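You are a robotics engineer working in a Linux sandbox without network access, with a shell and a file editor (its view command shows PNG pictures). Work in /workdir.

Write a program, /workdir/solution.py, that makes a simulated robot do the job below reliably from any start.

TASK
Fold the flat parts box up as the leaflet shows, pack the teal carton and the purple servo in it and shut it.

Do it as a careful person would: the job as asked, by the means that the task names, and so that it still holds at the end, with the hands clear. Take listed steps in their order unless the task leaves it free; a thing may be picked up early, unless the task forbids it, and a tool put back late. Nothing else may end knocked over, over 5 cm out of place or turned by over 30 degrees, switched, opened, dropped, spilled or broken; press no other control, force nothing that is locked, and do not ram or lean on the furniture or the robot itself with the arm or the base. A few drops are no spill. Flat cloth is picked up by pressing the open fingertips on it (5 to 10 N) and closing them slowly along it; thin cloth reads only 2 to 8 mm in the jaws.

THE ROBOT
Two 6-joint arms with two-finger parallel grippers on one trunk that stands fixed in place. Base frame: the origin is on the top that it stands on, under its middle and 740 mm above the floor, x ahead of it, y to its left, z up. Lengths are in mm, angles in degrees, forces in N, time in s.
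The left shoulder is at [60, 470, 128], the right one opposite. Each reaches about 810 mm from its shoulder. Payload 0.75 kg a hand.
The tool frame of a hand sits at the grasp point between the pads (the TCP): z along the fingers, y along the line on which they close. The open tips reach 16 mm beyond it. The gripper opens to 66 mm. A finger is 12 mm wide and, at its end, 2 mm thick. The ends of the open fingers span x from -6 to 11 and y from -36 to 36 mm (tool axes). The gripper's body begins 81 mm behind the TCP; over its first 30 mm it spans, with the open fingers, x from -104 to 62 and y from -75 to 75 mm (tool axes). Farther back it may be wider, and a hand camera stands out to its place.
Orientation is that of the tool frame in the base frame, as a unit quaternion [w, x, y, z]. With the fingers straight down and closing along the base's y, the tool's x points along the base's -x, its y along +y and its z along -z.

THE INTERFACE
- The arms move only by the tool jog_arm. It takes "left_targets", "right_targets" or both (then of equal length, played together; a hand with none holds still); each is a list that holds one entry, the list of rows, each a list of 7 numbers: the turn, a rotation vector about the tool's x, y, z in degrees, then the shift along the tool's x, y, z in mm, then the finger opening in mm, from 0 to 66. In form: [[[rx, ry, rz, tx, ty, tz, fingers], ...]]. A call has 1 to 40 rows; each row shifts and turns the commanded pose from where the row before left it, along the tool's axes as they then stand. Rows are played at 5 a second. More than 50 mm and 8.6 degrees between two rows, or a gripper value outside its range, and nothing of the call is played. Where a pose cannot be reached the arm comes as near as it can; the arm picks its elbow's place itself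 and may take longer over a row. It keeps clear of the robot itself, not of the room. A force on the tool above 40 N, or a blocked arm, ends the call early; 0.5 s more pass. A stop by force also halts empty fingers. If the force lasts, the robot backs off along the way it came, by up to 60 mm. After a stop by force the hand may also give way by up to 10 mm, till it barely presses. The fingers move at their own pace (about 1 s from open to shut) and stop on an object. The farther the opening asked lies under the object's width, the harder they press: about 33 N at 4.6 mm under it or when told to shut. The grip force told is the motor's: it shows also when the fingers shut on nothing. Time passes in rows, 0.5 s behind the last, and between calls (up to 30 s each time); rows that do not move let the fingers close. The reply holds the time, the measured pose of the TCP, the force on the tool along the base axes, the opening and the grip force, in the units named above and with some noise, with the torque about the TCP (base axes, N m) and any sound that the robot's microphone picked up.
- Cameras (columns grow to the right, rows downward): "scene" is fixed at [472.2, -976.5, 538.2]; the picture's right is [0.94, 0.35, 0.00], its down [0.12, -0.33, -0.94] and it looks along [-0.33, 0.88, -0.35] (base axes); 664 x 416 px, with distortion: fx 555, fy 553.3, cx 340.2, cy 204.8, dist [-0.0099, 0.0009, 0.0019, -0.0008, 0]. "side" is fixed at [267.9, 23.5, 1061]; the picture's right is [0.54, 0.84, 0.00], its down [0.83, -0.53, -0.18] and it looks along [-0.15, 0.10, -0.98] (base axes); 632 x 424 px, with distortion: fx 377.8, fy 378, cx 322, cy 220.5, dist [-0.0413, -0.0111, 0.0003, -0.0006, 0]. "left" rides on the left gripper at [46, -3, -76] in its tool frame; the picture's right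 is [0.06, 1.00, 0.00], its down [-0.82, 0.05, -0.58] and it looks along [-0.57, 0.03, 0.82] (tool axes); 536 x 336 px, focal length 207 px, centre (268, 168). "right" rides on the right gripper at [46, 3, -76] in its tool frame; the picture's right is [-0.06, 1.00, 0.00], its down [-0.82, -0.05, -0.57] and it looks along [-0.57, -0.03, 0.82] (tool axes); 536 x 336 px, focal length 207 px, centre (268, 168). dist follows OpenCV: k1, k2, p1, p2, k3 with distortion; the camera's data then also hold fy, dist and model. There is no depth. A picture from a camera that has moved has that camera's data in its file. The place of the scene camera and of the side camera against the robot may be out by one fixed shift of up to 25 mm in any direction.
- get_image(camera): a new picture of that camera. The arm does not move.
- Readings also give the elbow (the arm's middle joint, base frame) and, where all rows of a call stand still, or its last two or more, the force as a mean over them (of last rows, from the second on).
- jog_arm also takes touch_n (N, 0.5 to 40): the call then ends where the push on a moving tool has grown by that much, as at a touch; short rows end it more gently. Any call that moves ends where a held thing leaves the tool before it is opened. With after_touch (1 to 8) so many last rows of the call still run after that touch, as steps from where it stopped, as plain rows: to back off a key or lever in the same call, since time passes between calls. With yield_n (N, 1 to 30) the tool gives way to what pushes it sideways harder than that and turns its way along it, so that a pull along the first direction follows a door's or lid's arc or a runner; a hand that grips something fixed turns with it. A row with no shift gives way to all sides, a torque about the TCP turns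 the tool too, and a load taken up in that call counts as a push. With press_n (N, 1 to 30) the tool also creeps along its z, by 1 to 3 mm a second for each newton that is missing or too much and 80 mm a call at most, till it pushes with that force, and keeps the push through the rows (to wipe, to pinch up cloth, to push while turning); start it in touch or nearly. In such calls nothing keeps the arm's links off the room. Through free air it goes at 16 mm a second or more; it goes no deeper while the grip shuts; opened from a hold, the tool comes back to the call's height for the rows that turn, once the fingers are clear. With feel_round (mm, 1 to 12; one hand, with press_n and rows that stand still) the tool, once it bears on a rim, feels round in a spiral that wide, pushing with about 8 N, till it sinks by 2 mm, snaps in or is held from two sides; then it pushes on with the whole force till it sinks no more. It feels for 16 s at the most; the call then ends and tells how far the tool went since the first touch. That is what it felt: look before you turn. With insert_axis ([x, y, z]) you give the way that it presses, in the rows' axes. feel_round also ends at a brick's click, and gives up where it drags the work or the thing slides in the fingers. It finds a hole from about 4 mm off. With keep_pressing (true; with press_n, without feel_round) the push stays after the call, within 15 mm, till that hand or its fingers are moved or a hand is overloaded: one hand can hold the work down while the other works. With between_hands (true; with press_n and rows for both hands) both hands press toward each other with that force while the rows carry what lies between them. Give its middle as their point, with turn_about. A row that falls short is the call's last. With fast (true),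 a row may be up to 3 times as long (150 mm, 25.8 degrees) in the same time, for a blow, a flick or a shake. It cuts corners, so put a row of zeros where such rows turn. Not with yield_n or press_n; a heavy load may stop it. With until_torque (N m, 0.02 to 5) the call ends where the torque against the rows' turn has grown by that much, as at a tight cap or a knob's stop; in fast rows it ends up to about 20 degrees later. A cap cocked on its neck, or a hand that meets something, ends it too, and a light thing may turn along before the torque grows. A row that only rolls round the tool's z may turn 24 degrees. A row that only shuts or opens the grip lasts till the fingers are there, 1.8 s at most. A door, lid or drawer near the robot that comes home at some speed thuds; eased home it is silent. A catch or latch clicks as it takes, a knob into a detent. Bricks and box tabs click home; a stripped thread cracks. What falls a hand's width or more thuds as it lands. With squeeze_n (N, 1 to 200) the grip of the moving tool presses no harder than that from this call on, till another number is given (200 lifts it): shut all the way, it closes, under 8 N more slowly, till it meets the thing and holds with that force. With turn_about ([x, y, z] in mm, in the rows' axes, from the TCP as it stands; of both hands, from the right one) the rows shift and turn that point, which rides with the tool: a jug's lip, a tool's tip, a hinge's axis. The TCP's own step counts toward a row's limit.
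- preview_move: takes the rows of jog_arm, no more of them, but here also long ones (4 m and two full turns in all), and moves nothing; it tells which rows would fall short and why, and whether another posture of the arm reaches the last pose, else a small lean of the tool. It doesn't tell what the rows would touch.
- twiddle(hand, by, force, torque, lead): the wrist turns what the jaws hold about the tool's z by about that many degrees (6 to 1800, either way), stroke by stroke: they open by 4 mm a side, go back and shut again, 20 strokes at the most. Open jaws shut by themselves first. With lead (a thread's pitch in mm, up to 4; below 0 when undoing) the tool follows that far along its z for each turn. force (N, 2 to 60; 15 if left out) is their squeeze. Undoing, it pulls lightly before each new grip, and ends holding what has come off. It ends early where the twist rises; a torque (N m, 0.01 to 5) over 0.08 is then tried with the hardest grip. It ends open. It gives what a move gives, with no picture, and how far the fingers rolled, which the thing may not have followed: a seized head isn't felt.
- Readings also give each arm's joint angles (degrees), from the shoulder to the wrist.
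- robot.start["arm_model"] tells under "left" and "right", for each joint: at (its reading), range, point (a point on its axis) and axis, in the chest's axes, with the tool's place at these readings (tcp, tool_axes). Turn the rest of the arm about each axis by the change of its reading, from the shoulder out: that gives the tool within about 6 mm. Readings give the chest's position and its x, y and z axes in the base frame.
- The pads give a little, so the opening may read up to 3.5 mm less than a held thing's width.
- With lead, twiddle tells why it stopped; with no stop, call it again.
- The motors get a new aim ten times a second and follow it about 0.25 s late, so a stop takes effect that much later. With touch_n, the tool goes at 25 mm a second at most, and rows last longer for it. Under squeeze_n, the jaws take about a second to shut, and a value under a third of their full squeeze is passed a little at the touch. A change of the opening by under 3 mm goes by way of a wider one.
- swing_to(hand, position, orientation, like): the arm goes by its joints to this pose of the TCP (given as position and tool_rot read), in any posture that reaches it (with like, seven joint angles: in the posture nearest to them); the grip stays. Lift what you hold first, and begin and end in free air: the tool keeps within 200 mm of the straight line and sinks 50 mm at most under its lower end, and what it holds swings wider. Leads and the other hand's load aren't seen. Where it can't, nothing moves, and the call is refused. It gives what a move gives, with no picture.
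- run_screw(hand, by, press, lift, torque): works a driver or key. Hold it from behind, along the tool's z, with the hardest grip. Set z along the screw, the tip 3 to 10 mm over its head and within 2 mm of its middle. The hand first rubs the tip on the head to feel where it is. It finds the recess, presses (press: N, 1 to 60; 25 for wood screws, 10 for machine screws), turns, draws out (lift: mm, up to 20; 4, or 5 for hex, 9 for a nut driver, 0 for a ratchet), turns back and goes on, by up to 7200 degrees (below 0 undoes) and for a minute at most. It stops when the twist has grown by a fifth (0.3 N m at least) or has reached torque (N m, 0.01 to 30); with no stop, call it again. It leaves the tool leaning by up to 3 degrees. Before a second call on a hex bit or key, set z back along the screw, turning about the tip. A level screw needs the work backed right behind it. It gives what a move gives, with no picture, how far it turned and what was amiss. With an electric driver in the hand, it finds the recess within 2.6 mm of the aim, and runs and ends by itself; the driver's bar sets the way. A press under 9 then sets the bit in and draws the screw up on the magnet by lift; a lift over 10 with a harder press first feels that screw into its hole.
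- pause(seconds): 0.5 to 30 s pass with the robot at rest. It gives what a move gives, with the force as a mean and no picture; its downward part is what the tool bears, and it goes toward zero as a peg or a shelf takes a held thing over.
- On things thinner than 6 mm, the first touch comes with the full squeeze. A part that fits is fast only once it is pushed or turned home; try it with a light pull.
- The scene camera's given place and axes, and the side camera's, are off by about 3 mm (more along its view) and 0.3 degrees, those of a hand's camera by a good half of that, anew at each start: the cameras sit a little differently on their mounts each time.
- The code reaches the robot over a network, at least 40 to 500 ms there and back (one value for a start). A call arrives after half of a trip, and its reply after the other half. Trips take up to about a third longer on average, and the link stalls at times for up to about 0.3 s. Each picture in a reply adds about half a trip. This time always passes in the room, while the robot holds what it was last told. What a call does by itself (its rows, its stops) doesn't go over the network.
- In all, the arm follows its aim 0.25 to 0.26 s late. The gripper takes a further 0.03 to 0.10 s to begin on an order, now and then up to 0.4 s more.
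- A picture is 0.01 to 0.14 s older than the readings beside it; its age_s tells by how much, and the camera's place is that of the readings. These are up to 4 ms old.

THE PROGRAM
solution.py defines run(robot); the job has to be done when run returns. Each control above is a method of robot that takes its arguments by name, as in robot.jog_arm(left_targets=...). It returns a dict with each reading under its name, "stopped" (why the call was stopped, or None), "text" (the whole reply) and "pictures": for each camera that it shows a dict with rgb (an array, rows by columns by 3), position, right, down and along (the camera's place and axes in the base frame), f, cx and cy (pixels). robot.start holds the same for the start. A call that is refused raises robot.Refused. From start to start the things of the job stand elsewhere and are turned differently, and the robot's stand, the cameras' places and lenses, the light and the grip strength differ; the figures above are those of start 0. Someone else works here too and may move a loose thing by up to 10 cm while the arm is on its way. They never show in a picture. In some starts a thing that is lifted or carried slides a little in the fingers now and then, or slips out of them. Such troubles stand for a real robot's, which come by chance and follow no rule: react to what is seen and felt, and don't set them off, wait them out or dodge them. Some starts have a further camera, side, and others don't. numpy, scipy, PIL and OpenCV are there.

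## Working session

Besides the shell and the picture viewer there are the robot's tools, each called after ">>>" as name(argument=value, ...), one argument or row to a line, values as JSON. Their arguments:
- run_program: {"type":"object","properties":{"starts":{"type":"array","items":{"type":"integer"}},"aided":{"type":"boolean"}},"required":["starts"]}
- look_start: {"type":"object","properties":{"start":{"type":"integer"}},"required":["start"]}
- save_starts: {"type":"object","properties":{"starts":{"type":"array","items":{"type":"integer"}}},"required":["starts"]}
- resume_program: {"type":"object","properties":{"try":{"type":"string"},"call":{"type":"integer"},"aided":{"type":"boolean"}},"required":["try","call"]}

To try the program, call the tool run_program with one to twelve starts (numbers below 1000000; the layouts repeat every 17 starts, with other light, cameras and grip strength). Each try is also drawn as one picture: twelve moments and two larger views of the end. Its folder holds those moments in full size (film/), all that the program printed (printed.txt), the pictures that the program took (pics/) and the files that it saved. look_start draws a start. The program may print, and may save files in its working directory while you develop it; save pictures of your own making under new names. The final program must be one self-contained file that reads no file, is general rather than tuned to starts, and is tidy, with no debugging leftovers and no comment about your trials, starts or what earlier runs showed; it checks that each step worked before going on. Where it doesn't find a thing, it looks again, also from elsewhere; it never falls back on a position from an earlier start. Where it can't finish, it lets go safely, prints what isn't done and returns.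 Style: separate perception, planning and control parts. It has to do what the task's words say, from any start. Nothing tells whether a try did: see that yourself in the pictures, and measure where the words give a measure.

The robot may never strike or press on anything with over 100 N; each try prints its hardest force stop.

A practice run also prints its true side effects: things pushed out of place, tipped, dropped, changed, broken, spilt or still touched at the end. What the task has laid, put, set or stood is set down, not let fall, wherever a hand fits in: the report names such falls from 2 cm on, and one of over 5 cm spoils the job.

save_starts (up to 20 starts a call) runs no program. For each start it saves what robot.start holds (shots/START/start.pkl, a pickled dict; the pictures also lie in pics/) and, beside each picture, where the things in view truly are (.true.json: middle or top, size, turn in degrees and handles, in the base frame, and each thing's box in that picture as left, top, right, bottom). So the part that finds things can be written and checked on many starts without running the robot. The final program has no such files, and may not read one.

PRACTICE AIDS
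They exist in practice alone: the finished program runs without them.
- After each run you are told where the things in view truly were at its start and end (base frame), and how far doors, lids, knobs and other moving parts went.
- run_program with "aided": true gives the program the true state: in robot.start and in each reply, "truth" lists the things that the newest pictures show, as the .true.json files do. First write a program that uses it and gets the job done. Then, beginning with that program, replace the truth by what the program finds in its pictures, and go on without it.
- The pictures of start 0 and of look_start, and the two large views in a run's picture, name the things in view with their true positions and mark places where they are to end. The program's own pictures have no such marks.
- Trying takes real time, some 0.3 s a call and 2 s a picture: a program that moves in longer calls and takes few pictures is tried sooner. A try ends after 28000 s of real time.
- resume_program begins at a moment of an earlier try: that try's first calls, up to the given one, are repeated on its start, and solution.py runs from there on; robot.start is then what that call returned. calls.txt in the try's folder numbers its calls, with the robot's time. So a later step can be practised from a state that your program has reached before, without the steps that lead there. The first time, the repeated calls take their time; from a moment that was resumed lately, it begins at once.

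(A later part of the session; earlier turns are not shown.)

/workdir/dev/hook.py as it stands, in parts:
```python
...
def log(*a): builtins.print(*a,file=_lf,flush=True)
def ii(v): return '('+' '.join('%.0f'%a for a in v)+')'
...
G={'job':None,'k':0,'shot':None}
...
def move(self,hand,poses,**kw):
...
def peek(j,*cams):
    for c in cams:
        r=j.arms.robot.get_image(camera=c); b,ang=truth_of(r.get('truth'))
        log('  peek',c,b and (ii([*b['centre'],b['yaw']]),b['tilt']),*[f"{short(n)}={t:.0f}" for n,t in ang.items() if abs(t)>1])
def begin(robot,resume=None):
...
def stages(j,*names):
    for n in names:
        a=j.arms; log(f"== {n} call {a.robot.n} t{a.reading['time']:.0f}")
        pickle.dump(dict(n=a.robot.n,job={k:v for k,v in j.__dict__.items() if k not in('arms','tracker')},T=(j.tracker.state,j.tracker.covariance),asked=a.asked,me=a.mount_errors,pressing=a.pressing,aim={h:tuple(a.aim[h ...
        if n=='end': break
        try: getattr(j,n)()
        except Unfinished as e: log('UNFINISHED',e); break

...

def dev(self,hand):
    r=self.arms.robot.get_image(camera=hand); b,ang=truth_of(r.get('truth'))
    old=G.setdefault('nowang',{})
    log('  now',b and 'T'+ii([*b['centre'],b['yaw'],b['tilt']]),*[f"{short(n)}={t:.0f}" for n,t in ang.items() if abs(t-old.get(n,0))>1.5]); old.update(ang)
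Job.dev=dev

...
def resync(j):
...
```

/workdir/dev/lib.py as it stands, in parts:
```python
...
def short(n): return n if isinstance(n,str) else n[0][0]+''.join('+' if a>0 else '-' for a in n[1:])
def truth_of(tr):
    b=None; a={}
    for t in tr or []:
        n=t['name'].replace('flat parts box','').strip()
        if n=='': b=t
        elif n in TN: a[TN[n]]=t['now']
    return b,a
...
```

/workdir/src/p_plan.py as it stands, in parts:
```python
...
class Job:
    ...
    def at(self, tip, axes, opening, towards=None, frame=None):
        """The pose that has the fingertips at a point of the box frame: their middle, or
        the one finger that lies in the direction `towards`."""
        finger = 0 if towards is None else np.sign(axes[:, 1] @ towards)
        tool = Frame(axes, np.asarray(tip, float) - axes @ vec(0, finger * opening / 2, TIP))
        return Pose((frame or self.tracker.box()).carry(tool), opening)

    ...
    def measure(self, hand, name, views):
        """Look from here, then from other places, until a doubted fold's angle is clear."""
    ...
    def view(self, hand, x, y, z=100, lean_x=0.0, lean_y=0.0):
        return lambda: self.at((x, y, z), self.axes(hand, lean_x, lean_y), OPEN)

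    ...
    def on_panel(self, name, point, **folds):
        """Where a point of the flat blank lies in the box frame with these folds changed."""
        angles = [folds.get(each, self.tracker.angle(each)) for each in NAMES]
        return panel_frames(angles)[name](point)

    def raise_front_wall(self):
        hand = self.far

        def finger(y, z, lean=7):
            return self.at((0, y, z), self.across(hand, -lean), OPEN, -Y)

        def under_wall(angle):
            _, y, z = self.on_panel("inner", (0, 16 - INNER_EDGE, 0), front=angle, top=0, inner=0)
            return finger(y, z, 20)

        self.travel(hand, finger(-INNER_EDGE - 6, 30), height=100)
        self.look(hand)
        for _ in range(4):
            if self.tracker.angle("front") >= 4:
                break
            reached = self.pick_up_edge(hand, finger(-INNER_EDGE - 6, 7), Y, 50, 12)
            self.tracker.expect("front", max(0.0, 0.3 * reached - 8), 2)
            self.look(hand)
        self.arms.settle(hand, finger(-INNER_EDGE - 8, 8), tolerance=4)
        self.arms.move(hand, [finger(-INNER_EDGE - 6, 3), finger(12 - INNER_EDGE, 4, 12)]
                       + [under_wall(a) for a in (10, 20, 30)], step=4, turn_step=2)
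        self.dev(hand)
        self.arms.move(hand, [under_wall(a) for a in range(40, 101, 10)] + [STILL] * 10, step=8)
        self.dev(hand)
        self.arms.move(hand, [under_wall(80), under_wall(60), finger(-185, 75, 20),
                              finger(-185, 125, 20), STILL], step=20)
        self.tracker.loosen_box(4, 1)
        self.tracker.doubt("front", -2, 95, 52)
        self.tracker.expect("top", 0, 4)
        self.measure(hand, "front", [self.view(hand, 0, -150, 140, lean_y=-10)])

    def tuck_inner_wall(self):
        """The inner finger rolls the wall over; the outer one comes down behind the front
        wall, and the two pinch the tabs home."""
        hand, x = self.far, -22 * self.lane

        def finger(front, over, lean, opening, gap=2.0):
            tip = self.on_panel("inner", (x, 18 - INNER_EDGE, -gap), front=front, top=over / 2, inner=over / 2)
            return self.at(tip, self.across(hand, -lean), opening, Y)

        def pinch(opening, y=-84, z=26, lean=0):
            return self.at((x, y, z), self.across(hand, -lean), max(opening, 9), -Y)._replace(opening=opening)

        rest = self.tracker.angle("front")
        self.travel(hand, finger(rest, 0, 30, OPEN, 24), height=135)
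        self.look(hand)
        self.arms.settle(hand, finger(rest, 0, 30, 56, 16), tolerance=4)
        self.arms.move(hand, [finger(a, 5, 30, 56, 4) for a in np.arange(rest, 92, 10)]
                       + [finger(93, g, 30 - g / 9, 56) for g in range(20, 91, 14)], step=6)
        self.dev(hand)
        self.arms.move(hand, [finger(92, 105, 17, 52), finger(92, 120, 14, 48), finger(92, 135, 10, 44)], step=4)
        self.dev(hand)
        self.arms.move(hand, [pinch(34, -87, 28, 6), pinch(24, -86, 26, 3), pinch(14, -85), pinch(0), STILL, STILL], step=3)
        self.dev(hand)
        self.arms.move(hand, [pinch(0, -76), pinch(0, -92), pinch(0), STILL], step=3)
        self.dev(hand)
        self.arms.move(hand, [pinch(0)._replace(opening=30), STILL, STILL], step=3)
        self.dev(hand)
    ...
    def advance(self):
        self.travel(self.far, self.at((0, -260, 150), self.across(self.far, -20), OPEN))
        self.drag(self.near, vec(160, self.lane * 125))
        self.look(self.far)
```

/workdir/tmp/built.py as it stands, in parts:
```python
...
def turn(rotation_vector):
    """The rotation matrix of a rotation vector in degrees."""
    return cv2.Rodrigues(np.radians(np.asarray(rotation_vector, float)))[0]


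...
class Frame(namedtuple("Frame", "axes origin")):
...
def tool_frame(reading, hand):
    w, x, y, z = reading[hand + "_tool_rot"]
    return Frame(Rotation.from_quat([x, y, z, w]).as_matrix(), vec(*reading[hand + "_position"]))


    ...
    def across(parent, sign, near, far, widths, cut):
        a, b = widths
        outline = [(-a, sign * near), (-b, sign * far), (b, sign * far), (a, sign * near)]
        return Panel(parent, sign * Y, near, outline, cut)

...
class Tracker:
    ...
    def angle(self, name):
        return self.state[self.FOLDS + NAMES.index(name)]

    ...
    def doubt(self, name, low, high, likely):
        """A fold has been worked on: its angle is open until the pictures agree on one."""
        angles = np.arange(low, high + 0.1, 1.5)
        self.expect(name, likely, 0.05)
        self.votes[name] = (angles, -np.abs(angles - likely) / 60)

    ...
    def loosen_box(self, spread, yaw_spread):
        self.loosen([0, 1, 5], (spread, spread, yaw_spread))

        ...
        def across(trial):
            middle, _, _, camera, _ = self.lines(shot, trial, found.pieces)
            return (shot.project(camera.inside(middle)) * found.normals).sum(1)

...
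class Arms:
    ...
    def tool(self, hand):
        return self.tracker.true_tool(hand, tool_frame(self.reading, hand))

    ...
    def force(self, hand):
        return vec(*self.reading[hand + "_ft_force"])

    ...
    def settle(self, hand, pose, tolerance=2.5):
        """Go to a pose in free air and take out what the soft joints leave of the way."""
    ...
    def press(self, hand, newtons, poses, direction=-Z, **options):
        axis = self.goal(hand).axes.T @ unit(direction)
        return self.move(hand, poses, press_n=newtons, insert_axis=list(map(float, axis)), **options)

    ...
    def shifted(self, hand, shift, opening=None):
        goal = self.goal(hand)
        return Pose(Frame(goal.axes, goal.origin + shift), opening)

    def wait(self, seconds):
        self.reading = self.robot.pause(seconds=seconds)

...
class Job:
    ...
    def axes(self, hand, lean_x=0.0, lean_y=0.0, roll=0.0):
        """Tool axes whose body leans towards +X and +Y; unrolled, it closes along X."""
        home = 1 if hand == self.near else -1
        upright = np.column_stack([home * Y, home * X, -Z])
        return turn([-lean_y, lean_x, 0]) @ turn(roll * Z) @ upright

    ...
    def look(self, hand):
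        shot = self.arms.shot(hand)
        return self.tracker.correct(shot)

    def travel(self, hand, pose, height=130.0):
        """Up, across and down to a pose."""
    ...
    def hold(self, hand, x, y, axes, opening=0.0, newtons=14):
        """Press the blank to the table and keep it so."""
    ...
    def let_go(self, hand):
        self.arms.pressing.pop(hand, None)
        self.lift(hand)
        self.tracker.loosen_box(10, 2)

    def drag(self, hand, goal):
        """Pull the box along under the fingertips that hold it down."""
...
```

```bash
cd /workdir; W=190 dev/L
```

```text
/workdir/runs/036_start4
 resync (161 -161 2 -174) e--=80 e++=87 e-+=85 s-=75 e+-=71 s+=72
#158 keep_pressing630 N (5 78 4) lag(-11 -2 4) F(0 0 10) g0 
#159 keep_pressing631 N (5 78 3) lag(-11 -2 4) F(1 4 22) g0 
== fold_front call 159 t256
 L1l 19/45 (161 -162 -174) T(161 -161 -174) s-=78/75 e--=63/80
#165 pick_up_edge783 F (-7 -178 6) lag(-7 -5 4) F(-7 13 9) g65 
#166 pick_up_edge788 F (11 -169 4) lag(11 -19 3) F(-1 -12 0) g66 
#167 pick_up_edge792 F (14 -169 5) lag(14 -19 1) F(-0 -9 -2) g66 
#168 pick_up_edge792 F (16 -167 7) lag(15 -18 0) F(-0 -7 -1) g66 
#169 pick_up_edge792 F (16 -167 8) lag(16 -19 -2) F(0 -4 -4) g66 
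#170 pick_up_edge792 F (16 -166 10) lag(15 -19 -3) F(-0 -4 -4) g66 
#171 pick_up_edge792 F (16 -166 12) lag(16 -19 -4) F(0 -1 -4) g66 
#172 pick_up_edge792 F (16 -166 12) lag(16 -20 -7) F(-0 -2 -6) g66 
#173 pick_up_edge792 F (16 -166 13) lag(16 -21 -9) F(-0 0 -7) g66 
#174 pick_up_edge792 F (16 -165 16) lag(16 -21 -9) F(-1 1 -6) g66 
#175 pick_up_edge792 F (16 -165 18) lag(16 -21 -10) F(-1 2 -7) g66 
#176 pick_up_edge792 F (16 -164 23) lag(16 -21 -8) F(-1 5 -7) g66 
#177 pick_up_edge792 F (16 -165 24) lag(16 -22 -10) F(1 1 -7) g66 
#178 pick_up_edge792 F (17 -164 28) lag(16 -22 -9) F(-1 2 -8) g66 
#179 pick_up_edge792 F (17 -163 30) lag(17 -22 -10) F(-0 2 -7) g66 
#180 pick_up_edge792 F (17 -163 34) lag(17 -22 -9) F(-1 2 -7) g66 
#181 pick_up_edge792 F (17 -162 37) lag(17 -23 -9) F(1 5 -7) g66 
#182 pick_up_edge792 F (17 -162 40) lag(17 -22 -9) F(-1 1 -7) g66 
#183 pick_up_edge792 F (17 -161 43) lag(17 -22 -9) F(1 2 -6) g66 
#184 pick_up_edge792 F (17 -161 45) lag(17 -23 -10) F(1 2 -7) g66 
#185 pick_up_edge792 F (17 -160 48) lag(17 -23 -10) F(0 3 -8) g66 
#186 pick_up_edge792 F (17 -160 50) lag(17 -24 -11) F(-1 3 -7) g66 
#187 pick_up_edge792 F (17 -159 53) lag(17 -23 -10) F(-0 2 -6) g66 
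#188 pick_up_edge792 F (17 -159 56) lag(17 -24 -11) F(-0 3 -7) g66 
#190 pick_up_edge800 F (7 -195 25) lag(4 -11 -4) F(-1 14 -3) g66 
 picked 51
 L2l 12/53 (159 -159 -173) T(156 -163 -173) front=0/8
#195 pick_up_edge783 F (3 -172 4) lag(3 2 4) F(1 -4 8) g66 
#196 pick_up_edge788 F (2 -160 3) lag(2 -9 4) F(-1 -23 4) g66 
 !197 stopped in row 2 (right hand): the force on the tool passed 
#198 keep_pressing630 N (6 83 4) lag(-1 -1 4) F(1 3 14) g1 
#199 keep_pressing631 N (6 83 4) lag(-1 -1 4) F(3 5 22) g1 
#199 pick_up_edge792 F (2 -159 3) lag(-0 -0 -0) F(-1 -2 -2) g66 q(81 27 93 0 51 72) 
#200 pick_up_edge800 F (-2 -176 24) lag(-1 1 -4) F(-1 13 -4) g66 
 picked 0
 L3l 14/39 (157 -170 -173) T(157 -168 -173)
#205 pick_up_edge783 F (1 -171 2) lag(2 4 4) F(0 1 12) g66 
 !206 stopped in row 7 (left hand): the force on the tool passed i
#207 keep_pressing630 N (1 73 4) lag(-0 -0 4) F(-1 4 5) g1 
 !208 stopped in row 3 (right hand): the force on the tool passed 
#208 keep_pressing631 N (1 72 4) lag(0 0 0) F(2 3 3) g1 q(62 -9 146 5 35 55) stopped in row 3 (right hand): the force on the tool passed its limit 
#209 keep_pressing633 N (0 71 3) lag(-1 -1 4) F(1 3 2) g0 
#209 pick_up_edge788 F (0 -168 -1) lag(-0 -1 0) F(-0 -2 2) g66 q(82 30 88 -2 57 87) 
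#210 pick_up_edge792 F (1 -169 -1) lag(-0 -2 -3) F(-0 -7 -2) g66 
#211 pick_up_edge800 F (-1 -179 20) lag(-0 -1 -4) F(-1 15 -3) g66 
 picked 0
 L4l 20/49 (158 -168 -173) T(159 -165 -173)
#215 pick_up_edge783 F (-1 -174 2) lag(-0 1 4) F(-0 0 12) g66 
#216 pick_up_edge788 F (-2 -166 -1) lag(-1 -14 4) F(1 -24 2) g66 
#217 pick_up_edge792 F (-2 -164 -0) lag(-1 -13 1) F(1 -25 1) g66 
#218 pick_up_edge792 F (-2 -161 2) lag(-1 -11 1) F(0 -17 1) g66 
#219 pick_up_edge792 F (-2 -160 4) lag(-2 -11 -0) F(-0 -21 0) g66 
#220 pick_up_edge792 F (-2 -160 7) lag(-2 -11 -1) F(0 -22 -0) g66 
#221 pick_up_edge792 F (-3 -157 10) lag(-2 -10 -1) F(1 -17 -2) g66 
#222 pick_up_edge792 F (-3 -156 12) lag(-2 -11 -1) F(0 -18 -2) g66 
#223 pick_up_edge792 F (-3 -156 15) lag(-2 -11 -2) F(-1 -16 -3) g66 
#224 pick_up_edge792 F (-3 -155 17) lag(-3 -11 -2) F(0 -18 -3) g66 
#225 pick_up_edge792 F (-3 -152 21) lag(-3 -10 -2) F(1 -19 -2) g66 
#226 pick_up_edge792 F (-3 -152 24) lag(-2 -11 -2) F(0 -14 0) g66 
#227 pick_up_edge792 F (-3 -151 27) lag(-2 -11 -2) F(-1 -14 -1) g66 
#228 pick_up_edge792 F (-3 -149 29) lag(-3 -11 -3) F(1 -15 -2) g66 
#229 pick_up_edge792 F (-3 -148 32) lag(-2 -10 -3) F(0 -16 -1) g66 
#230 pick_up_edge792 F (-3 -144 37) lag(-3 -9 -0) F(-0 -13 -1) g66 
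#231 pick_up_edge792 F (-3 -142 42) lag(-3 -9 1) F(-0 -16 -1) g66 
#232 pick_up_edge792 F (-3 -140 47) lag(-2 -8 3) F(-0 -19 -1) g66 
#233 pick_up_edge792 F (-3 -135 53) lag(-2 -6 7) F(0 -21 1) g66 
#235 pick_up_edge800 F (-1 -181 26) lag(-0 -2 -1) F(0 15 -3) g66 
 picked 51
 L5l 10/35 (154 -178 -174) T(161 -179 -174) front=0/6 top=4/0
#239 raise_front_wall906 F (0 -147 51) lag(0 -4 -13) F(-0 -4 -6) g66 
 now T(162 -184 2 -174 0) inner=15 top=27 e--=64 s-=78
#241 raise_front_wall909 F (1 -33 117) lag(1 1 2) F(1 -18 -4) g66 
 now T(162 -181 2 -174 0) top=8 inner=-0
#243 raise_front_wall911 F (3 -153 124) lag(3 2 -12) F(-0 2 -7) g66 
 L6l 32/68 (160 -181 -174) T(162 -180 -174) front=0/1[14] top=8/0
== advance call 244 t388
 !246 stopped in row 5 (right hand): the force on the tool passed 
#246 drag736 N (-4 49 4) lag(0 0 0) F(-1 -1 -1) g0 q(62 -7 144 5 34 56) stopped in row 5 (right hand): the force on the tool passed its limit 
#247 keep_pressing631 N (-3 56 4) lag(-1 -1 4) F(0 0 10) g0 
 L7l 60/125 (161 -173 -174) T(164 -172 -174)
== tuck_inner_wall call 248 t394
 !249 stopped in row 7 (left hand): the force on the tool passed i
#250 keep_pressing630 N (-5 52 4) lag(-2 -2 4) F(1 3 9) g0 
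#251 keep_pressing631 N (-5 52 4) lag(-2 -3 4) F(1 3 13) g0 
#251 travel701 F (23 -209 20) lag(0 0 0) F(-0 -2 -1) g66 q(83 12 123 -1 14 86) 
UNFINISHED dev: too many failed moves
 peek scene ('(165 -169 2 -174)', 0) e++=87 e-+=85 top=9 s+=72 s-=78 e+-=70 e--=64
252 399.8 s get_image
```

```bash
cd /workdir; cat >> dev/hook.py <<'E'
def now(j,cam='scene'):
    b,ang=truth_of(j.arms.robot.get_image(camera=cam).get('truth')); old=G.setdefault('nowang',{})
    log('  now',b and 'T'+ii([*b['centre'],b['yaw'],b['tilt']]),*[f"{short(n)}={t:.0f}" for n,t in ang.items() if abs(t-old.get(n,0))>1.5]); old.update(ang)
    return b,ang
def reaim(j):
    for h in HANDS: j.arms.aim[h]=tool_frame(j.arms.reading,h)
E
cat > solution.py <<'E'
exec(open('/workdir/dev/hook.py').read())
def run(robot):
    G['cheat']=1; G['maxfails']=3
    j=begin(robot,('035_start4','fold_front')); resync(j); reaim(j); a=j.arms; F=j.far
    j.let_go(j.near); j.hold(j.near,0,40,j.across(j.near,5),newtons=12); j.drag(j.near,vec(165,-180))
    def finger(y,z,lean=7): return j.at((0,y,z),j.across(F,-lean),OPEN,-Y)
    j.travel(F,finger(-170,90),height=100); j.look(F)
    j.travel(F,finger(-209,40),height=90); j.look(F)
    inward=j.tracker.box().axes@Y
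    a.settle(F,finger(-209,7)); a.press(F,4,[STILL]*8)
    a.press(F,2,[a.shifted(F,inward*15),STILL],step=4)
    for k in range(3):
        a.press(F,5,[a.shifted(F,Z*20)],direction=inward,step=2); now(j,F)
    j.tracker.doubt('front',0,60,15); j.look(F)
    for k in range(3):
        d=turn(-(30+15*k)*(j.tracker.box().axes@X))
        a.press(F,3,[a.shifted(F,d@Z*28)],direction=d@inward,step=3); now(j,F)
    peek(j,'scene')
E
```

```text
(no output)
```

>>> resume_program(
  try="035_start4",
  call=153,
  aided=true,
)

```text
start 4: the program ran to its end; ended at 296 s after 35 calls; force stops 2, the hardest at 40 N; side effects: post box is still touched; post box inner is still touched; picture: runs/037_start4/film.png
truly, at the start (base frame, mm): flat parts box middle [182.0, -202.0, 2.0], turned -176.0 degrees; teal carton middle [59.0, 181.0, 8.0], turned -84.0 degrees; flat parts box inside top [182.0, -204.0, 3.0], turned -176.0 degrees; purple servo middle [138.0, 244.0, 10.0], turned -82.0 degrees; flat parts box left front ear middle [294.0, -86.0, 2.0], turned to -0.0 degrees (shut 90.0, open 0.0); red t-shirt middle [337.0, 247.0, 40.0]; flat parts box inner wall middle [169.0, -27.0, 2.0], turned to -0.0 degrees (shut 90.0, open 0.0); box leaflet middle [470.0, -198.0, 133.0], turned -81.0 degrees; flat parts box wall top middle [172.0, -59.0, 2.0], turned to -0.0 degrees (shut 90.0, open 0.0); white basket middle [325.0, 265.0, 30.0], turned -90.0 degrees; flat parts box front wall middle [174.0, -91.0, 2.0], turned to -0.0 degrees (shut 90.0, open 0.0); flat parts box left side middle [303.0, -193.0, 2.0], turned to 0.0 degrees (shut 90.0, open 0.0); flat parts box left back ear middle [310.0, -300.0, 2.0], turned to 0.0 degrees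 (shut 90.0, open 0.0); flat parts box back wall middle [191.0, -312.0, 2.0], turned to -0.0 degrees (shut 90.0, open 0.0); flat parts box left lid wing middle [308.0, -413.0, 2.0], turned to 0.0 degrees (shut 90.0, open 0.0); flat parts box lid middle [198.0, -418.0, 2.0], turned to 0.0 degrees (shut 90.0, open 0.0)
truly, at the end (base frame, mm): flat parts box middle [160.0, -162.0, 2.0], turned -174.0 degrees; teal carton middle [59.0, 181.0, 8.0], turned -84.0 degrees; flat parts box inside top [161.0, -164.0, 3.0], turned -174.0 degrees; purple servo middle [138.0, 244.0, 10.0], turned -82.0 degrees; flat parts box inner wall middle [150.0, -60.0, 85.0], turned to 33.9 degrees (shut 90.0, open 0.0); flat parts box back wall middle [172.0, -273.0, 2.0], turned to 0.2 degrees (shut 90.0, open 0.0); flat parts box left back ear middle [239.0, -235.0, 37.0], turned to 85.1 degrees (shut 90.0, open 0.0); flat parts box wall top middle [149.0, -51.0, 55.0], turned to 17.5 degrees (shut 90.0, open 0.0); flat parts box right back ear middle [97.0, -249.0, 38.0], turned to 87.0 degrees (shut 90.0, open 0.0); flat parts box front wall middle [150.0, -66.0, 27.0], turned to 59.1 degrees (shut 90.0, open 0.0); flat parts box left side middle [259.0, -152.0, 30.0], turned to 75.1 degrees (shut 90.0, open 0.0); flat parts box right front ear middle [79.0, -86.0, 38.0], turned to 77.4 degrees (shut 90.0, open 0.0); flat parts box left front ear middle [222.0, -72.0, 37.0], turned to 79.4 degrees (shut 90.0, open 0.0); flat parts box right side middle [60.0, -173.0, 29.0], turned to 71.8 degrees (shut 90.0, open 0.0); flat parts box lid middle [183.0, -377.0, 2.0], turned to -0.3 degrees (shut 90.0, open 0.0); flat parts box left lid wing middle [292.0, -369.0, 2.0], turned to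 0.1 degrees (shut 90.0, open 0.0)
truly, parts that move: flat parts box left front ear turns from 90 (shut) to 0 (open) degrees: -0 at the start, -0 to 79.5 on the way, 79.4 at the end; flat parts box inner wall turns from 90 (shut) to 0 (open) degrees: -0 at the start, -0 to 34.7 on the way, 33.9 at the end; flat parts box wall top turns from 90 (shut) to 0 (open) degrees: -0 at the start, -0 to 18 on the way, 17.5 at the end; flat parts box front wall turns from 90 (shut) to 0 (open) degrees: -0 at the start, -0 to 59.1 on the way, 59.1 at the end; flat parts box left side turns from 90 (shut) to 0 (open) degrees: 0 at the start, 0 to 75.1 on the way, 75.1 at the end; flat parts box left back ear turns from 90 (shut) to 0 (open) degrees: 0 at the start, 0 to 85.2 on the way, 85.1 at the end; flat parts box back wall turns from 90 (shut) to 0 (open) degrees: -0 at the start, -0 to 0.3 on the way, 0.2 at the end; flat parts box left lid wing turns from 90 (shut) to 0 (open) degrees: 0 at the start, 0 to 0.1 on the way, 0.1 at the end
```

```bash
cd /workdir; W=190 dev/L
```

```text
/workdir/runs/037_start4
 resync (161 -161 2 -174) e--=80 e++=87 e-+=85 s-=75 e+-=71 s+=72
 !159 stopped in row 3 (left hand): the force on the tool passed i
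#159 travel701 N (3 64 106) lag(0 0 0) F(-5 -7 2) g66 q(64 -15 128 3 65 59) stopped in row 3 (left hand): the force on the tool passed its limit a
 L1r 47/98 (160 -166 -174) T(160 -163 -174)
 !161 stopped in row 7 (right hand): the force on the tool passed 
#161 hold722 N (-10 49 81) lag(0 0 0) F(-0 0 -7) g0 q(64 -12 129 2 59 61) stopped in row 7 (right hand): the force on the tool passed its limit 
#162 keep_pressing630 N (-12 46 68) lag(-2 -3 4) F(0 -2 5) g0 
#163 keep_pressing631 N (-13 46 48) lag(-3 -4 4) F(-2 -2 6) g0 
#164 drag736 N (-16 63 25) lag(-3 -2 4) F(-1 -0 5) g0 
#165 keep_pressing631 N (-13 45 8) lag(-4 -4 4) F(-2 -2 5) g0 
 L2l 28/65 (161 -173 -174) T(160 -162 -174)
 L3l 17/41 (160 -173 -174) T(160 -162 -174)
#173 run10 F (-2 -174 1) lag(-1 2 4) F(0 -5 12) g66 
#174 run11 F (-2 -168 -0) lag(-1 -6 4) F(1 -23 7) g66 
#175 run13 F (-2 -167 9) lag(-1 -4 -7) F(-0 -19 -1) g66 
 now T(160 -162 2 -174 0) inner=2 top=2 front=3
#177 run13 F (-3 -159 29) lag(-2 -4 -7) F(0 -18 -1) g66 
 now T(160 -162 2 -174 0) inner=16 top=16 front=-0
#179 run13 F (-2 -139 59) lag(-3 -4 2) F(-2 -16 -1) g66 
 now T(160 -162 2 -174 0) inner=34 front=9
 L4l 13/28 (161 -173 -174) T(160 -162 -174) front=9/10[8] top=17/1 inner=34/0
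#182 run17 F (5 -121 81) lag(3 -3 2) F(-0 -17 -2) g66 
 now T(160 -162 2 -174 0) front=23
#184 run17 F (6 -95 96) lag(3 -3 3) F(-0 -18 -3) g66 
 now T(160 -162 2 -174 0) front=39
#186 run17 F (7 -63 100) lag(5 -2 4) F(-0 -23 -2) g66 
 now T(160 -162 2 -174 0) front=59 e+-=77
 peek scene ('(160 -162 2 -174)', 0) inner=34 e-+=85 top=18 e++=87 front=59 s-=75 e+-=77 e--=79 s+=72
188 296.0 s get_image
```

```bash
cd /workdir; python3 - <<'E'
s=open('src/p_plan.py').read()
i=s.index("    def raise_front_wall"); k=s.index("    def tuck_inner_wall")
s=s[:i]+'''    def raise_front_wall(self):
        """Curl the inner wall's edge up by friction, get a fingertip under it and push."""
        hand, arms = self.far, self.arms

        def finger(y, z, lean=7):
            return self.at((0, y, z), self.across(hand, -lean), OPEN, -Y)

        def under_wall(front, curl):
            _, y, z = self.on_panel("inner", (0, 19 - INNER_EDGE, 0), front=front, top=curl / 2, inner=curl / 2)
            return finger(y, z, 24)

        self.travel(hand, finger(-170, 90), height=100)
        self.look(hand)
        for _ in range(4):
            self.travel(hand, finger(-INNER_EDGE - 7, 40), height=60)
            self.look(hand)
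            inward = self.tracker.box().axes @ Y
            arms.settle(hand, finger(-INNER_EDGE - 7, 7))
            arms.press(hand, 4, [STILL] * 7)
            arms.press(hand, 2, [arms.shifted(hand, inward * 14), STILL], step=4)
            start = arms.tool(hand).origin
            arms.press(hand, 3, [arms.shifted(hand, Z * 52), STILL], direction=inward, step=2)
            self.dev(hand)
            followed = (arms.tool(hand).origin - start) @ inward
            arms.move(hand, [finger(-INNER_EDGE - 12, 30), STILL], step=15, free=True)
            self.tracker.doubt("top", 0, 40, 10)
            self.look(hand)
            if followed < 36:
                break
        arms.settle(hand, finger(-INNER_EDGE - 8, 7, 20), tolerance=4)
        arms.move(hand, [finger(8 - INNER_EDGE, 6, 24), under_wall(0, 35), under_wall(3, 52), under_wall(10, 64)], step=4, turn_step=2)
        self.dev(hand)
        arms.move(hand, [under_wall(a, 66) for a in range(20, 61, 10)], step=6)
        self.dev(hand)
        arms.move(hand, [under_wall(a, 66) for a in range(70, 101, 10)] + [STILL] * 8, step=6)
        self.dev(hand)
        arms.move(hand, [under_wall(70, 50), finger(-150, 100, 20), finger(-160, 130, 20), STILL], step=20)
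        self.tracker.loosen_box(4, 1)
        self.tracker.doubt("front", -2, 95, 55)
        self.tracker.doubt("top", 0, 60, 18)
        self.measure(hand, "top", [self.view(hand, 0, -150, 140, lean_y=-10)])

'''+s[k:]
s=s.replace('''        rest = self.tracker.angle("front")
        self.travel(hand, finger(rest, 0, 30, OPEN, 24), height=135)
        self.look(hand)
        self.arms.settle(hand, finger(rest, 0, 30, 56, 16), tolerance=4)
        self.arms.move(hand, [finger(a, 5, 30, 56, 4) for a in np.arange(rest, 92, 10)]
                       + [finger(93, g, 30 - g / 9, 56) for g in range(20, 91, 14)], step=6)
''','''        rest, curl = self.tracker.angle("front"), 2 * self.tracker.angle("top")
        self.travel(hand, finger(rest, curl, 30, OPEN, 24), height=135)
        self.look(hand)
        self.arms.settle(hand, finger(rest, curl, 30, 56, 16), tolerance=4)
        self.arms.move(hand, [finger(a, 50, 30, 56) for a in np.arange(rest, 92, 10)]
                       + [finger(93, g, 30 - g / 9, 56) for g in (60, 75, 90)], step=6)
''')
s=s.replace("self.travel(self.far, self.at((0, -260, 150), self.across(self.far, -20), OPEN))","self.travel(self.far, self.at((0, -215, 130), self.across(self.far, -20), OPEN))")
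open('src/p_plan.py','w').write(s)
s=open('dev/hook.py').read()
i=s.index("def dev(self,hand):"); k=s.index("Job.dev=dev")
s=s[:i]+"def dev(self,hand): now(self,hand)\n"+s[k:]
open('dev/hook.py','w').write(s)
E
cat > solution.py <<'E'
exec(open('/workdir/dev/hook.py').read())
def run(robot):
    G['cheat']=1; G['maxfails']=3
    j=begin(robot,('035_start4','fold_front')); resync(j); reaim(j); a=j.arms; F=j.far
    j.travel(F,j.at((0,-150,100),j.across(F,-7),OPEN),height=100)
    j.let_go(j.near); j.hold(j.near,0,55,j.across(j.near,8)); j.drag(j.near,vec(165,-180))
    stages(j,'fold_front','advance','tuck_inner_wall','end'); peek(j,'scene')
E
```

```text
(no output)
```

>>> resume_program(
  try="035_start4",
  call=153,
  aided=true,
)

```text
start 4: the program ran to its end; ended at 346 s after 57 calls; force stops 0; side effects: post box is still touched; post box inner is still touched; picture: runs/038_start4/film.png
truly, at the start (base frame, mm): flat parts box middle [182.0, -202.0, 2.0], turned -176.0 degrees; teal carton middle [59.0, 181.0, 8.0], turned -84.0 degrees; flat parts box inside top [182.0, -204.0, 3.0], turned -176.0 degrees; purple servo middle [138.0, 244.0, 10.0], turned -82.0 degrees; flat parts box left front ear middle [294.0, -86.0, 2.0], turned to -0.0 degrees (shut 90.0, open 0.0); red t-shirt middle [337.0, 247.0, 40.0]; flat parts box inner wall middle [169.0, -27.0, 2.0], turned to -0.0 degrees (shut 90.0, open 0.0); box leaflet middle [470.0, -198.0, 133.0], turned -81.0 degrees; flat parts box wall top middle [172.0, -59.0, 2.0], turned to -0.0 degrees (shut 90.0, open 0.0); white basket middle [325.0, 265.0, 30.0], turned -90.0 degrees; flat parts box front wall middle [174.0, -91.0, 2.0], turned to -0.0 degrees (shut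 90.0, open 0.0); flat parts box left side middle [303.0, -193.0, 2.0], turned to 0.0 degrees (shut 90.0, open 0.0); flat parts box left back ear middle [310.0, -300.0, 2.0], turned to 0.0 degrees (shut 90.0, open 0.0); flat parts box back wall middle [191.0, -312.0, 2.0], turned to -0.0 degrees (shut 90.0, open 0.0); flat parts box left lid wing middle [308.0, -413.0, 2.0], turned to 0.0 degrees (shut 90.0, open 0.0); flat parts box lid middle [198.0, -418.0, 2.0], turned to 0.0 degrees (shut 90.0, open 0.0)
truly, at the end (base frame, mm): flat parts box middle [160.0, -117.0, 2.0], turned -174.0 degrees; teal carton middle [59.0, 181.0, 8.0], turned -84.0 degrees; flat parts box inside top [160.0, -118.0, 3.0], turned -174.0 degrees; purple servo middle [138.0, 244.0, 10.0], turned -82.0 degrees; flat parts box inner wall middle [154.0, -55.0, 80.0], turned to 16.1 degrees (shut 90.0, open 0.0); flat parts box back wall middle [171.0, -227.0, 2.0], turned to 0.2 degrees (shut 90.0, open 0.0); flat parts box wall top middle [151.0, -29.0, 62.0], turned to 49.1 degrees (shut 90.0, open 0.0); flat parts box right back ear middle [92.0, -204.0, 40.0], turned to 86.7 degrees (shut 90.0, open 0.0); flat parts box left back ear middle [244.0, -190.0, 39.0], turned to 84.8 degrees (shut 90.0, open 0.0); flat parts box front wall middle [151.0, -31.0, 30.0], turned to 81.0 degrees (shut 90.0, open 0.0); flat parts box right front ear middle [77.0, -49.0, 40.0], turned to 94.7 degrees (shut 90.0, open 0.0); flat parts box right side middle [58.0, -127.0, 28.0], turned to 66.4 degrees (shut 90.0, open 0.0); flat parts box left front ear middle [228.0, -33.0, 40.0], turned to 94.1 degrees (shut 90.0, open 0.0); flat parts box left side middle [262.0, -106.0, 28.0], turned to 67.5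 degrees (shut 90.0, open 0.0); flat parts box lid middle [182.0, -332.0, 2.0], turned to -0.2 degrees (shut 90.0, open 0.0); flat parts box right lid wing middle [74.0, -346.0, 2.0], turned to 0.2 degrees (shut 90.0, open 0.0)
truly, parts that move: flat parts box left front ear turns from 90 (shut) to 0 (open) degrees: -0 at the start, -0 to 159.2 on the way, 94.1 at the end; flat parts box inner wall turns from 90 (shut) to 0 (open) degrees: -0 at the start, -0 to 33.9 on the way, 16.1 at the end; flat parts box wall top turns from 90 (shut) to 0 (open) degrees: -0 at the start, -0 to 64.8 on the way, 49.1 at the end; flat parts box front wall turns from 90 (shut) to 0 (open) degrees: -0 at the start, -0 to 105.4 on the way, 81 at the end; flat parts box left side turns from 90 (shut) to 0 (open) degrees: 0 at the start, 0 to 75.1 on the way, 67.5 at the end; flat parts box left back ear turns from 90 (shut) to 0 (open) degrees: 0 at the start, 0 to 85.2 on the way, 84.8 at the end; flat parts box back wall turns from 90 (shut) to 0 (open) degrees: -0 at the start, -0 to 0.3 on the way, 0.2 at the end; flat parts box left lid wing turns from 90 (shut) to 0 (open) degrees: 0 at the start, 0 to 0 on the way, 0 at the end
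```

```bash
cd /workdir; W=190 dev/L
```

```text
/workdir/runs/038_start4
 resync (161 -161 2 -174) e--=80 e++=87 e-+=85 s-=75 e+-=71 s+=72
 L1r 46/97 (161 -166 -174) T(159 -163 -174)
#163 keep_pressing630 N (2 57 3) lag(2 1 4) F(1 4 26) g0 
#164 keep_pressing631 N (2 56 3) lag(2 1 4) F(3 5 19) g0 
#165 drag736 N (-1 70 4) lag(1 0 4) F(4 7 21) g0 
#166 keep_pressing631 N (2 56 4) lag(1 0 4) F(6 9 18) g0 
== fold_front call 166 t270
 L2l 41/91 (164 -181 -174) T(164 -174 -174)
 L3l 20/49 (164 -180 -174) T(164 -173 -174)
#174 raise_front_wall905 F (1 -176 5) lag(1 -0 4) F(1 -3 9) g66 
#175 raise_front_wall906 F (0 -168 4) lag(1 -7 4) F(1 -16 4) g66 
#176 raise_front_wall908 F (0 -147 52) lag(-0 -4 0) F(0 -16 -0) g66 
 now T(164 -174 1 -174 0) inner=16 top=30 front=4
#178 raise_front_wall911 F (1 -181 28) lag(1 0 -4) F(-1 15 -3) g66 
 L4l 10/22 (164 -180 -174) T(164 -173 -174) top=11/6[8] inner=3/6
#181 raise_front_wall917 F (-0 -129 70) lag(0 -4 6) F(1 -15 0) g66 
 now T(164 -173 2 -174 0) inner=14 top=28 front=19
#183 raise_front_wall919 F (-0 -64 111) lag(-0 -4 8) F(2 -17 -2) g66 
 now T(164 -173 2 -174 0) inner=10 top=22 front=70 e--=83 e+-=82
#185 raise_front_wall921 F (-2 -3 108) lag(-2 -2 21) F(1 -19 5) g66 
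 now T(164 -173 1 -174 0) inner=15 top=32 front=96 e--=112 e+-=109
#187 raise_front_wall923 F (1 -130 137) lag(2 -1 -5) F(-0 10 -4) g66 
 L5l 21/45 (165 -180 -174) T(164 -173 -174) front=50/28[3] top=15/28[3] inner=4/28
 L6l 61/126 (164 -182 -174) T(164 -173 -174) front=50/66[3] top=15/28[6] inner=4/28
== advance call 190 t311
#192 drag736 N (-2 -2 3) lag(0 1 4) F(-4 -3 9) g0 
#193 keep_pressing631 N (1 54 3) lag(0 1 4) F(-1 1 14) g0 
 L7l 24/54 (159 -126 -174) T(160 -117 -174) front=46/38[2] inner=4/15
== tuck_inner_wall call 194 t321
 L8l 19/46 (159 -126 -174) T(160 -117 -174) front=46/31[0]
#198 tuck_inner_wall945 F (22 -62 66) lag(-0 -0 9) F(-0 -17 7) g55 
 now T(160 -117 1 -174 0) top=42 inner=22 front=97 e+-=120 e--=121
#200 tuck_inner_wall948 F (21 -56 64) lag(-0 10 31) F(-1 -14 20) g44 
 now T(160 -117 1 -174 0) inner=34 top=38 e+-=126 e--=125
#202 tuck_inner_wall950 F (21 -63 61) lag(-1 15 35) F(0 -3 23) g0 
 now T(160 -117 1 -174 0) top=49 inner=23 front=101 e+-=142 e--=142 s-=72
#204 tuck_inner_wall952 F (21 -65 62) lag(-1 13 35) F(-1 -10 22) g0 
 now T(160 -117 1 -174 0) top=55 inner=18 front=98 e+-=138 e--=138
#206 tuck_inner_wall954 F (21 -72 57) lag(-1 6 31) F(-0 -4 22) g29 
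 now T(160 -117 1 -174 0) top=65 inner=16 front=105 e+-=159 s+=70 s-=70 e--=159
 L9l 5/42 (157 -124 -175) T(160 -117 -174) s-=67/75 e--=95/79 s+=66/71 e+-=96/71 front=82/84[4] top=49/42[2] inner=16/42
== end call 209 t344
 peek scene ('(160 -117 2 -174)', 0) inner=16 top=49 e++=87 e-+=85 front=81 e+-=95 s+=66 e--=94 s-=68
210 346.4 s get_image
```

```bash
cd /workdir; cat > solution.py <<'E'
exec(open('/workdir/dev/hook.py').read())
def run(robot):
    G['cheat']=1; G['maxfails']=3; G['quiet']=1
    j=begin(robot,('035_start4','fold_front')); resync(j); reaim(j); a=j.arms; F=j.far
    j.travel(F,j.at((0,-150,100),j.across(F,-7),OPEN),height=100)
    j.let_go(j.near); j.hold(j.near,0,55,j.across(j.near,8)); j.drag(j.near,vec(155,-180))
    s=t=-1
    def finger(angle,z=None,radius=46):
        gap = 1.5 + 6 * abs(sin(angle)) + 4 * max(0, -cos(angle))
        x = 96 - radius * sin(angle) + gap * cos(angle); y = EAR_Y + radius * cos(angle) + gap * sin(angle)
        z = z or np.interp(angle, (60, 90, 120, 150), ( 31, 31, 25, 18))
        return j.at((s * x, t * y, z), j.axes(F, s * np.interp(angle, (45, 90, 150), (10, 0, -8)), -22, s*t*np.interp(angle, (60, 120), (0, 25))),36, s * X)
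    def e(txt):
        b,ang=truth_of(a.robot.get_image(camera=F).get('truth')); log(txt,'t%.0f'%a.reading['time'],ang.get(('ear',-1,-1)),ang.get(('side',-1)),ii(a.force(F)))
    j.travel(F,Pose(finger(45,85).frame,OPEN),height=90); j.look(F)
    a.move(F,[finger(45,80),finger(45,30)],step=20); a.settle(F,finger(45,30),4); e('start')
    def cycle(peak,hold):
        a.move(F,[finger(x) for x in np.arange(60,peak,15)]+[finger(peak)],step=10); e(f' at{peak}')
        if hold: a.wait(hold); e(' held')
        a.move(F,[finger(x) for x in np.arange(peak,45,-15)]+[finger(45,30)],step=10); e('rest')
    cycle(95,0); cycle(115,0); cycle(145,0); cycle(145,0); cycle(145,25); a.wait(20); e('later'); cycle(100,25)
E
```

```text
(no output)
```

>>> resume_program(
  try="035_start4",
  call=153,
  aided=true,
)

```text
start 4: the program ran to its end; ended at 385 s after 49 calls; force stops 0; side effects: post box is still touched; picture: runs/039_start4/film.png
truly, at the start (base frame, mm): flat parts box middle [182.0, -202.0, 2.0], turned -176.0 degrees; teal carton middle [59.0, 181.0, 8.0], turned -84.0 degrees; flat parts box inside top [182.0, -204.0, 3.0], turned -176.0 degrees; purple servo middle [138.0, 244.0, 10.0], turned -82.0 degrees; flat parts box left front ear middle [294.0, -86.0, 2.0], turned to -0.0 degrees (shut 90.0, open 0.0); red t-shirt middle [337.0, 247.0, 40.0]; flat parts box inner wall middle [169.0, -27.0, 2.0], turned to -0.0 degrees (shut 90.0, open 0.0); box leaflet middle [470.0, -198.0, 133.0], turned -81.0 degrees; flat parts box wall top middle [172.0, -59.0, 2.0], turned to -0.0 degrees (shut 90.0, open 0.0); white basket middle [325.0, 265.0, 30.0], turned -90.0 degrees; flat parts box front wall middle [174.0, -91.0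, 2.0], turned to -0.0 degrees (shut 90.0, open 0.0); flat parts box left side middle [303.0, -193.0, 2.0], turned to 0.0 degrees (shut 90.0, open 0.0); flat parts box left back ear middle [310.0, -300.0, 2.0], turned to 0.0 degrees (shut 90.0, open 0.0); flat parts box back wall middle [191.0, -312.0, 2.0], turned to -0.0 degrees (shut 90.0, open 0.0); flat parts box left lid wing middle [308.0, -413.0, 2.0], turned to 0.0 degrees (shut 90.0, open 0.0); flat parts box lid middle [198.0, -418.0, 2.0], turned to 0.0 degrees (shut 90.0, open 0.0)
truly, at the end (base frame, mm): flat parts box middle [156.0, -172.0, 2.0], turned -174.0 degrees; teal carton middle [59.0, 181.0, 8.0], turned -84.0 degrees; flat parts box inside top [156.0, -174.0, 3.0], turned -174.0 degrees; purple servo middle [138.0, 244.0, 10.0], turned -82.0 degrees; flat parts box left front ear middle [218.0, -84.0, 37.0], turned to 85.5 degrees (shut 90.0, open 0.0); flat parts box back wall middle [167.0, -282.0, 2.0], turned to 0.1 degrees (shut 90.0, open 0.0); flat parts box front wall middle [144.0, -62.0, 2.0], turned to -0.0 degrees (shut 90.0, open 0.0); flat parts box wall top middle [140.0, -30.0, 2.0], turned to 0.5 degrees (shut 90.0, open 0.0); flat parts box right back ear middle [92.0, -259.0, 38.0], turned to 86.9 degrees (shut 90.0, open 0.0); flat parts box left back ear middle [235.0, -245.0, 37.0], turned to 85.1 degrees (shut 90.0, open 0.0); flat parts box inner wall middle [137.0, 2.0, 2.0], turned to 0.0 degrees (shut 90.0, open 0.0); flat parts box right side middle [56.0, -183.0, 29.0], turned to 72.0 degrees (shut 90.0, open 0.0); flat parts box left side middle [254.0, -161.0, 30.0], turned to 74.5 degrees (shut 90.0, open 0.0); flat parts box right front ear middle [73.0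, -93.0, 38.0], turned to 70.6 degrees (shut 90.0, open 0.0); flat parts box lid middle [179.0, -387.0, 2.0], turned to -0.1 degrees (shut 90.0, open 0.0); flat parts box right lid wing middle [70.0, -402.0, 2.0], turned to 0.1 degrees (shut 90.0, open 0.0)
truly, parts that move: flat parts box left front ear turns from 90 (shut) to 0 (open) degrees: -0 at the start, -0 to 144.3 on the way, 85.5 at the end; flat parts box inner wall turns from 90 (shut) to 0 (open) degrees: -0 at the start, -0 to 0.1 on the way, 0 at the end; flat parts box wall top turns from 90 (shut) to 0 (open) degrees: -0 at the start, -0 to 0.6 on the way, 0.5 at the end; flat parts box front wall turns from 90 (shut) to 0 (open) degrees: -0 at the start, -0 to -0 on the way, -0 at the end; flat parts box left side turns from 90 (shut) to 0 (open) degrees: 0 at the start, 0 to 75.7 on the way, 74.5 at the end; flat parts box left back ear turns from 90 (shut) to 0 (open) degrees: 0 at the start, 0 to 85.2 on the way, 85.1 at the end; flat parts box back wall turns from 90 (shut) to 0 (open) degrees: -0 at the start, -0 to 0.1 on the way, 0.1 at the end; flat parts box left lid wing turns from 90 (shut) to 0 (open) degrees: 0 at the start, 0 to 0 on the way, 0 at the end
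```

```bash
cd /workdir; W=190 dev/L; grep -E " L" runs/035_start4/log.txt | head -19 | cut -c1-100
```

```text
/workdir/runs/039_start4
 resync (161 -161 2 -174) e--=80 e++=87 e-+=85 s-=75 e+-=71 s+=72
start t278 79.5 75.1 (0 -1 4)
 at95 t280 85.9 75.1 (-2 13 0)
rest t282 80.2 75.1 (4 -14 -5)
 at115 t285 108.0 75.2 (-3 15 1)
rest t287 80.2 75.7 (5 -15 -5)
 at145 t291 142.6 75.7 (-2 17 1)
rest t294 81.3 75.5 (2 -12 -6)
 at145 t298 144.1 75.5 (-2 13 2)
rest t302 82.5 74.8 (1 -10 -5)
 at145 t305 142.8 74.8 (-3 17 1)
 held t331 144.3 74.8 (-1 3 1)
rest t334 85.5 74.3 (4 -14 -5)
later t355 85.5 74.3 (1 -4 -4)
 at100 t357 94.9 74.3 (-2 14 0)
 held t383 96.7 74.3 (-0 2 1)
rest t385 85.5 74.5 (5 -15 -5)
202 385.2 s get_image
  L1r  42/130 (183 -204 -176) T(182 -202 -176)
  L2r  52/145 (142 -190 183) T(138 -185 -177)
  L3l  65/141 (140 -190 183) T(138 -185 -177)
  L4r  24/56 (138 -196 183) T(140 -199 -176)
  L5r  23/54 (128 -205 180) T(128 -206 -179) s-=8/12
  L6r  24/63 (126 -207 179) T(124 -208 179) s-=50/50[9]
  L7r  23/63 (125 -207 179) T(124 -208 179) s-=85/86[5] e--=-35/0 e-+=-35/0
  L8r  25/61 (129 -210 180) T(124 -208 179)
  L9r  25/52 (147 -211 182) T(145 -207 -178) s+=4/5
  L10r  29/62 (160 -208 184) T(157 -206 -176) s+=14/12
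  L11r  25/54 (160 -211 184) T(157 -206 -176) s+=56/56[4]
  L12r  31/67 (160 -211 184) T(157 -206 -176) s+=84/82[4] e+-=-29/0 e++=-29/0
  L13r  30/66 (160 -210 184) T(157 -206 -176) s+=84/84[20]
  L14r  71/155 (145 -179 182) T(147 -179 -177)
  L15r  55/136 (145 -181 183) T(147 -180 -177) s-=82/82 e-+=87/90[5]
  L16r  70/159 (148 -183 183) T(147 -180 -177)
  L17r  53/140 (144 -184 183) T(147 -181 -177) s+=81/82 e++=87/90[5]
  L18r  42/92 (144 -176 184) T(147 -171 -176)
  L19l  68/137 (160 -184 184) T(155 -179 -176)
```

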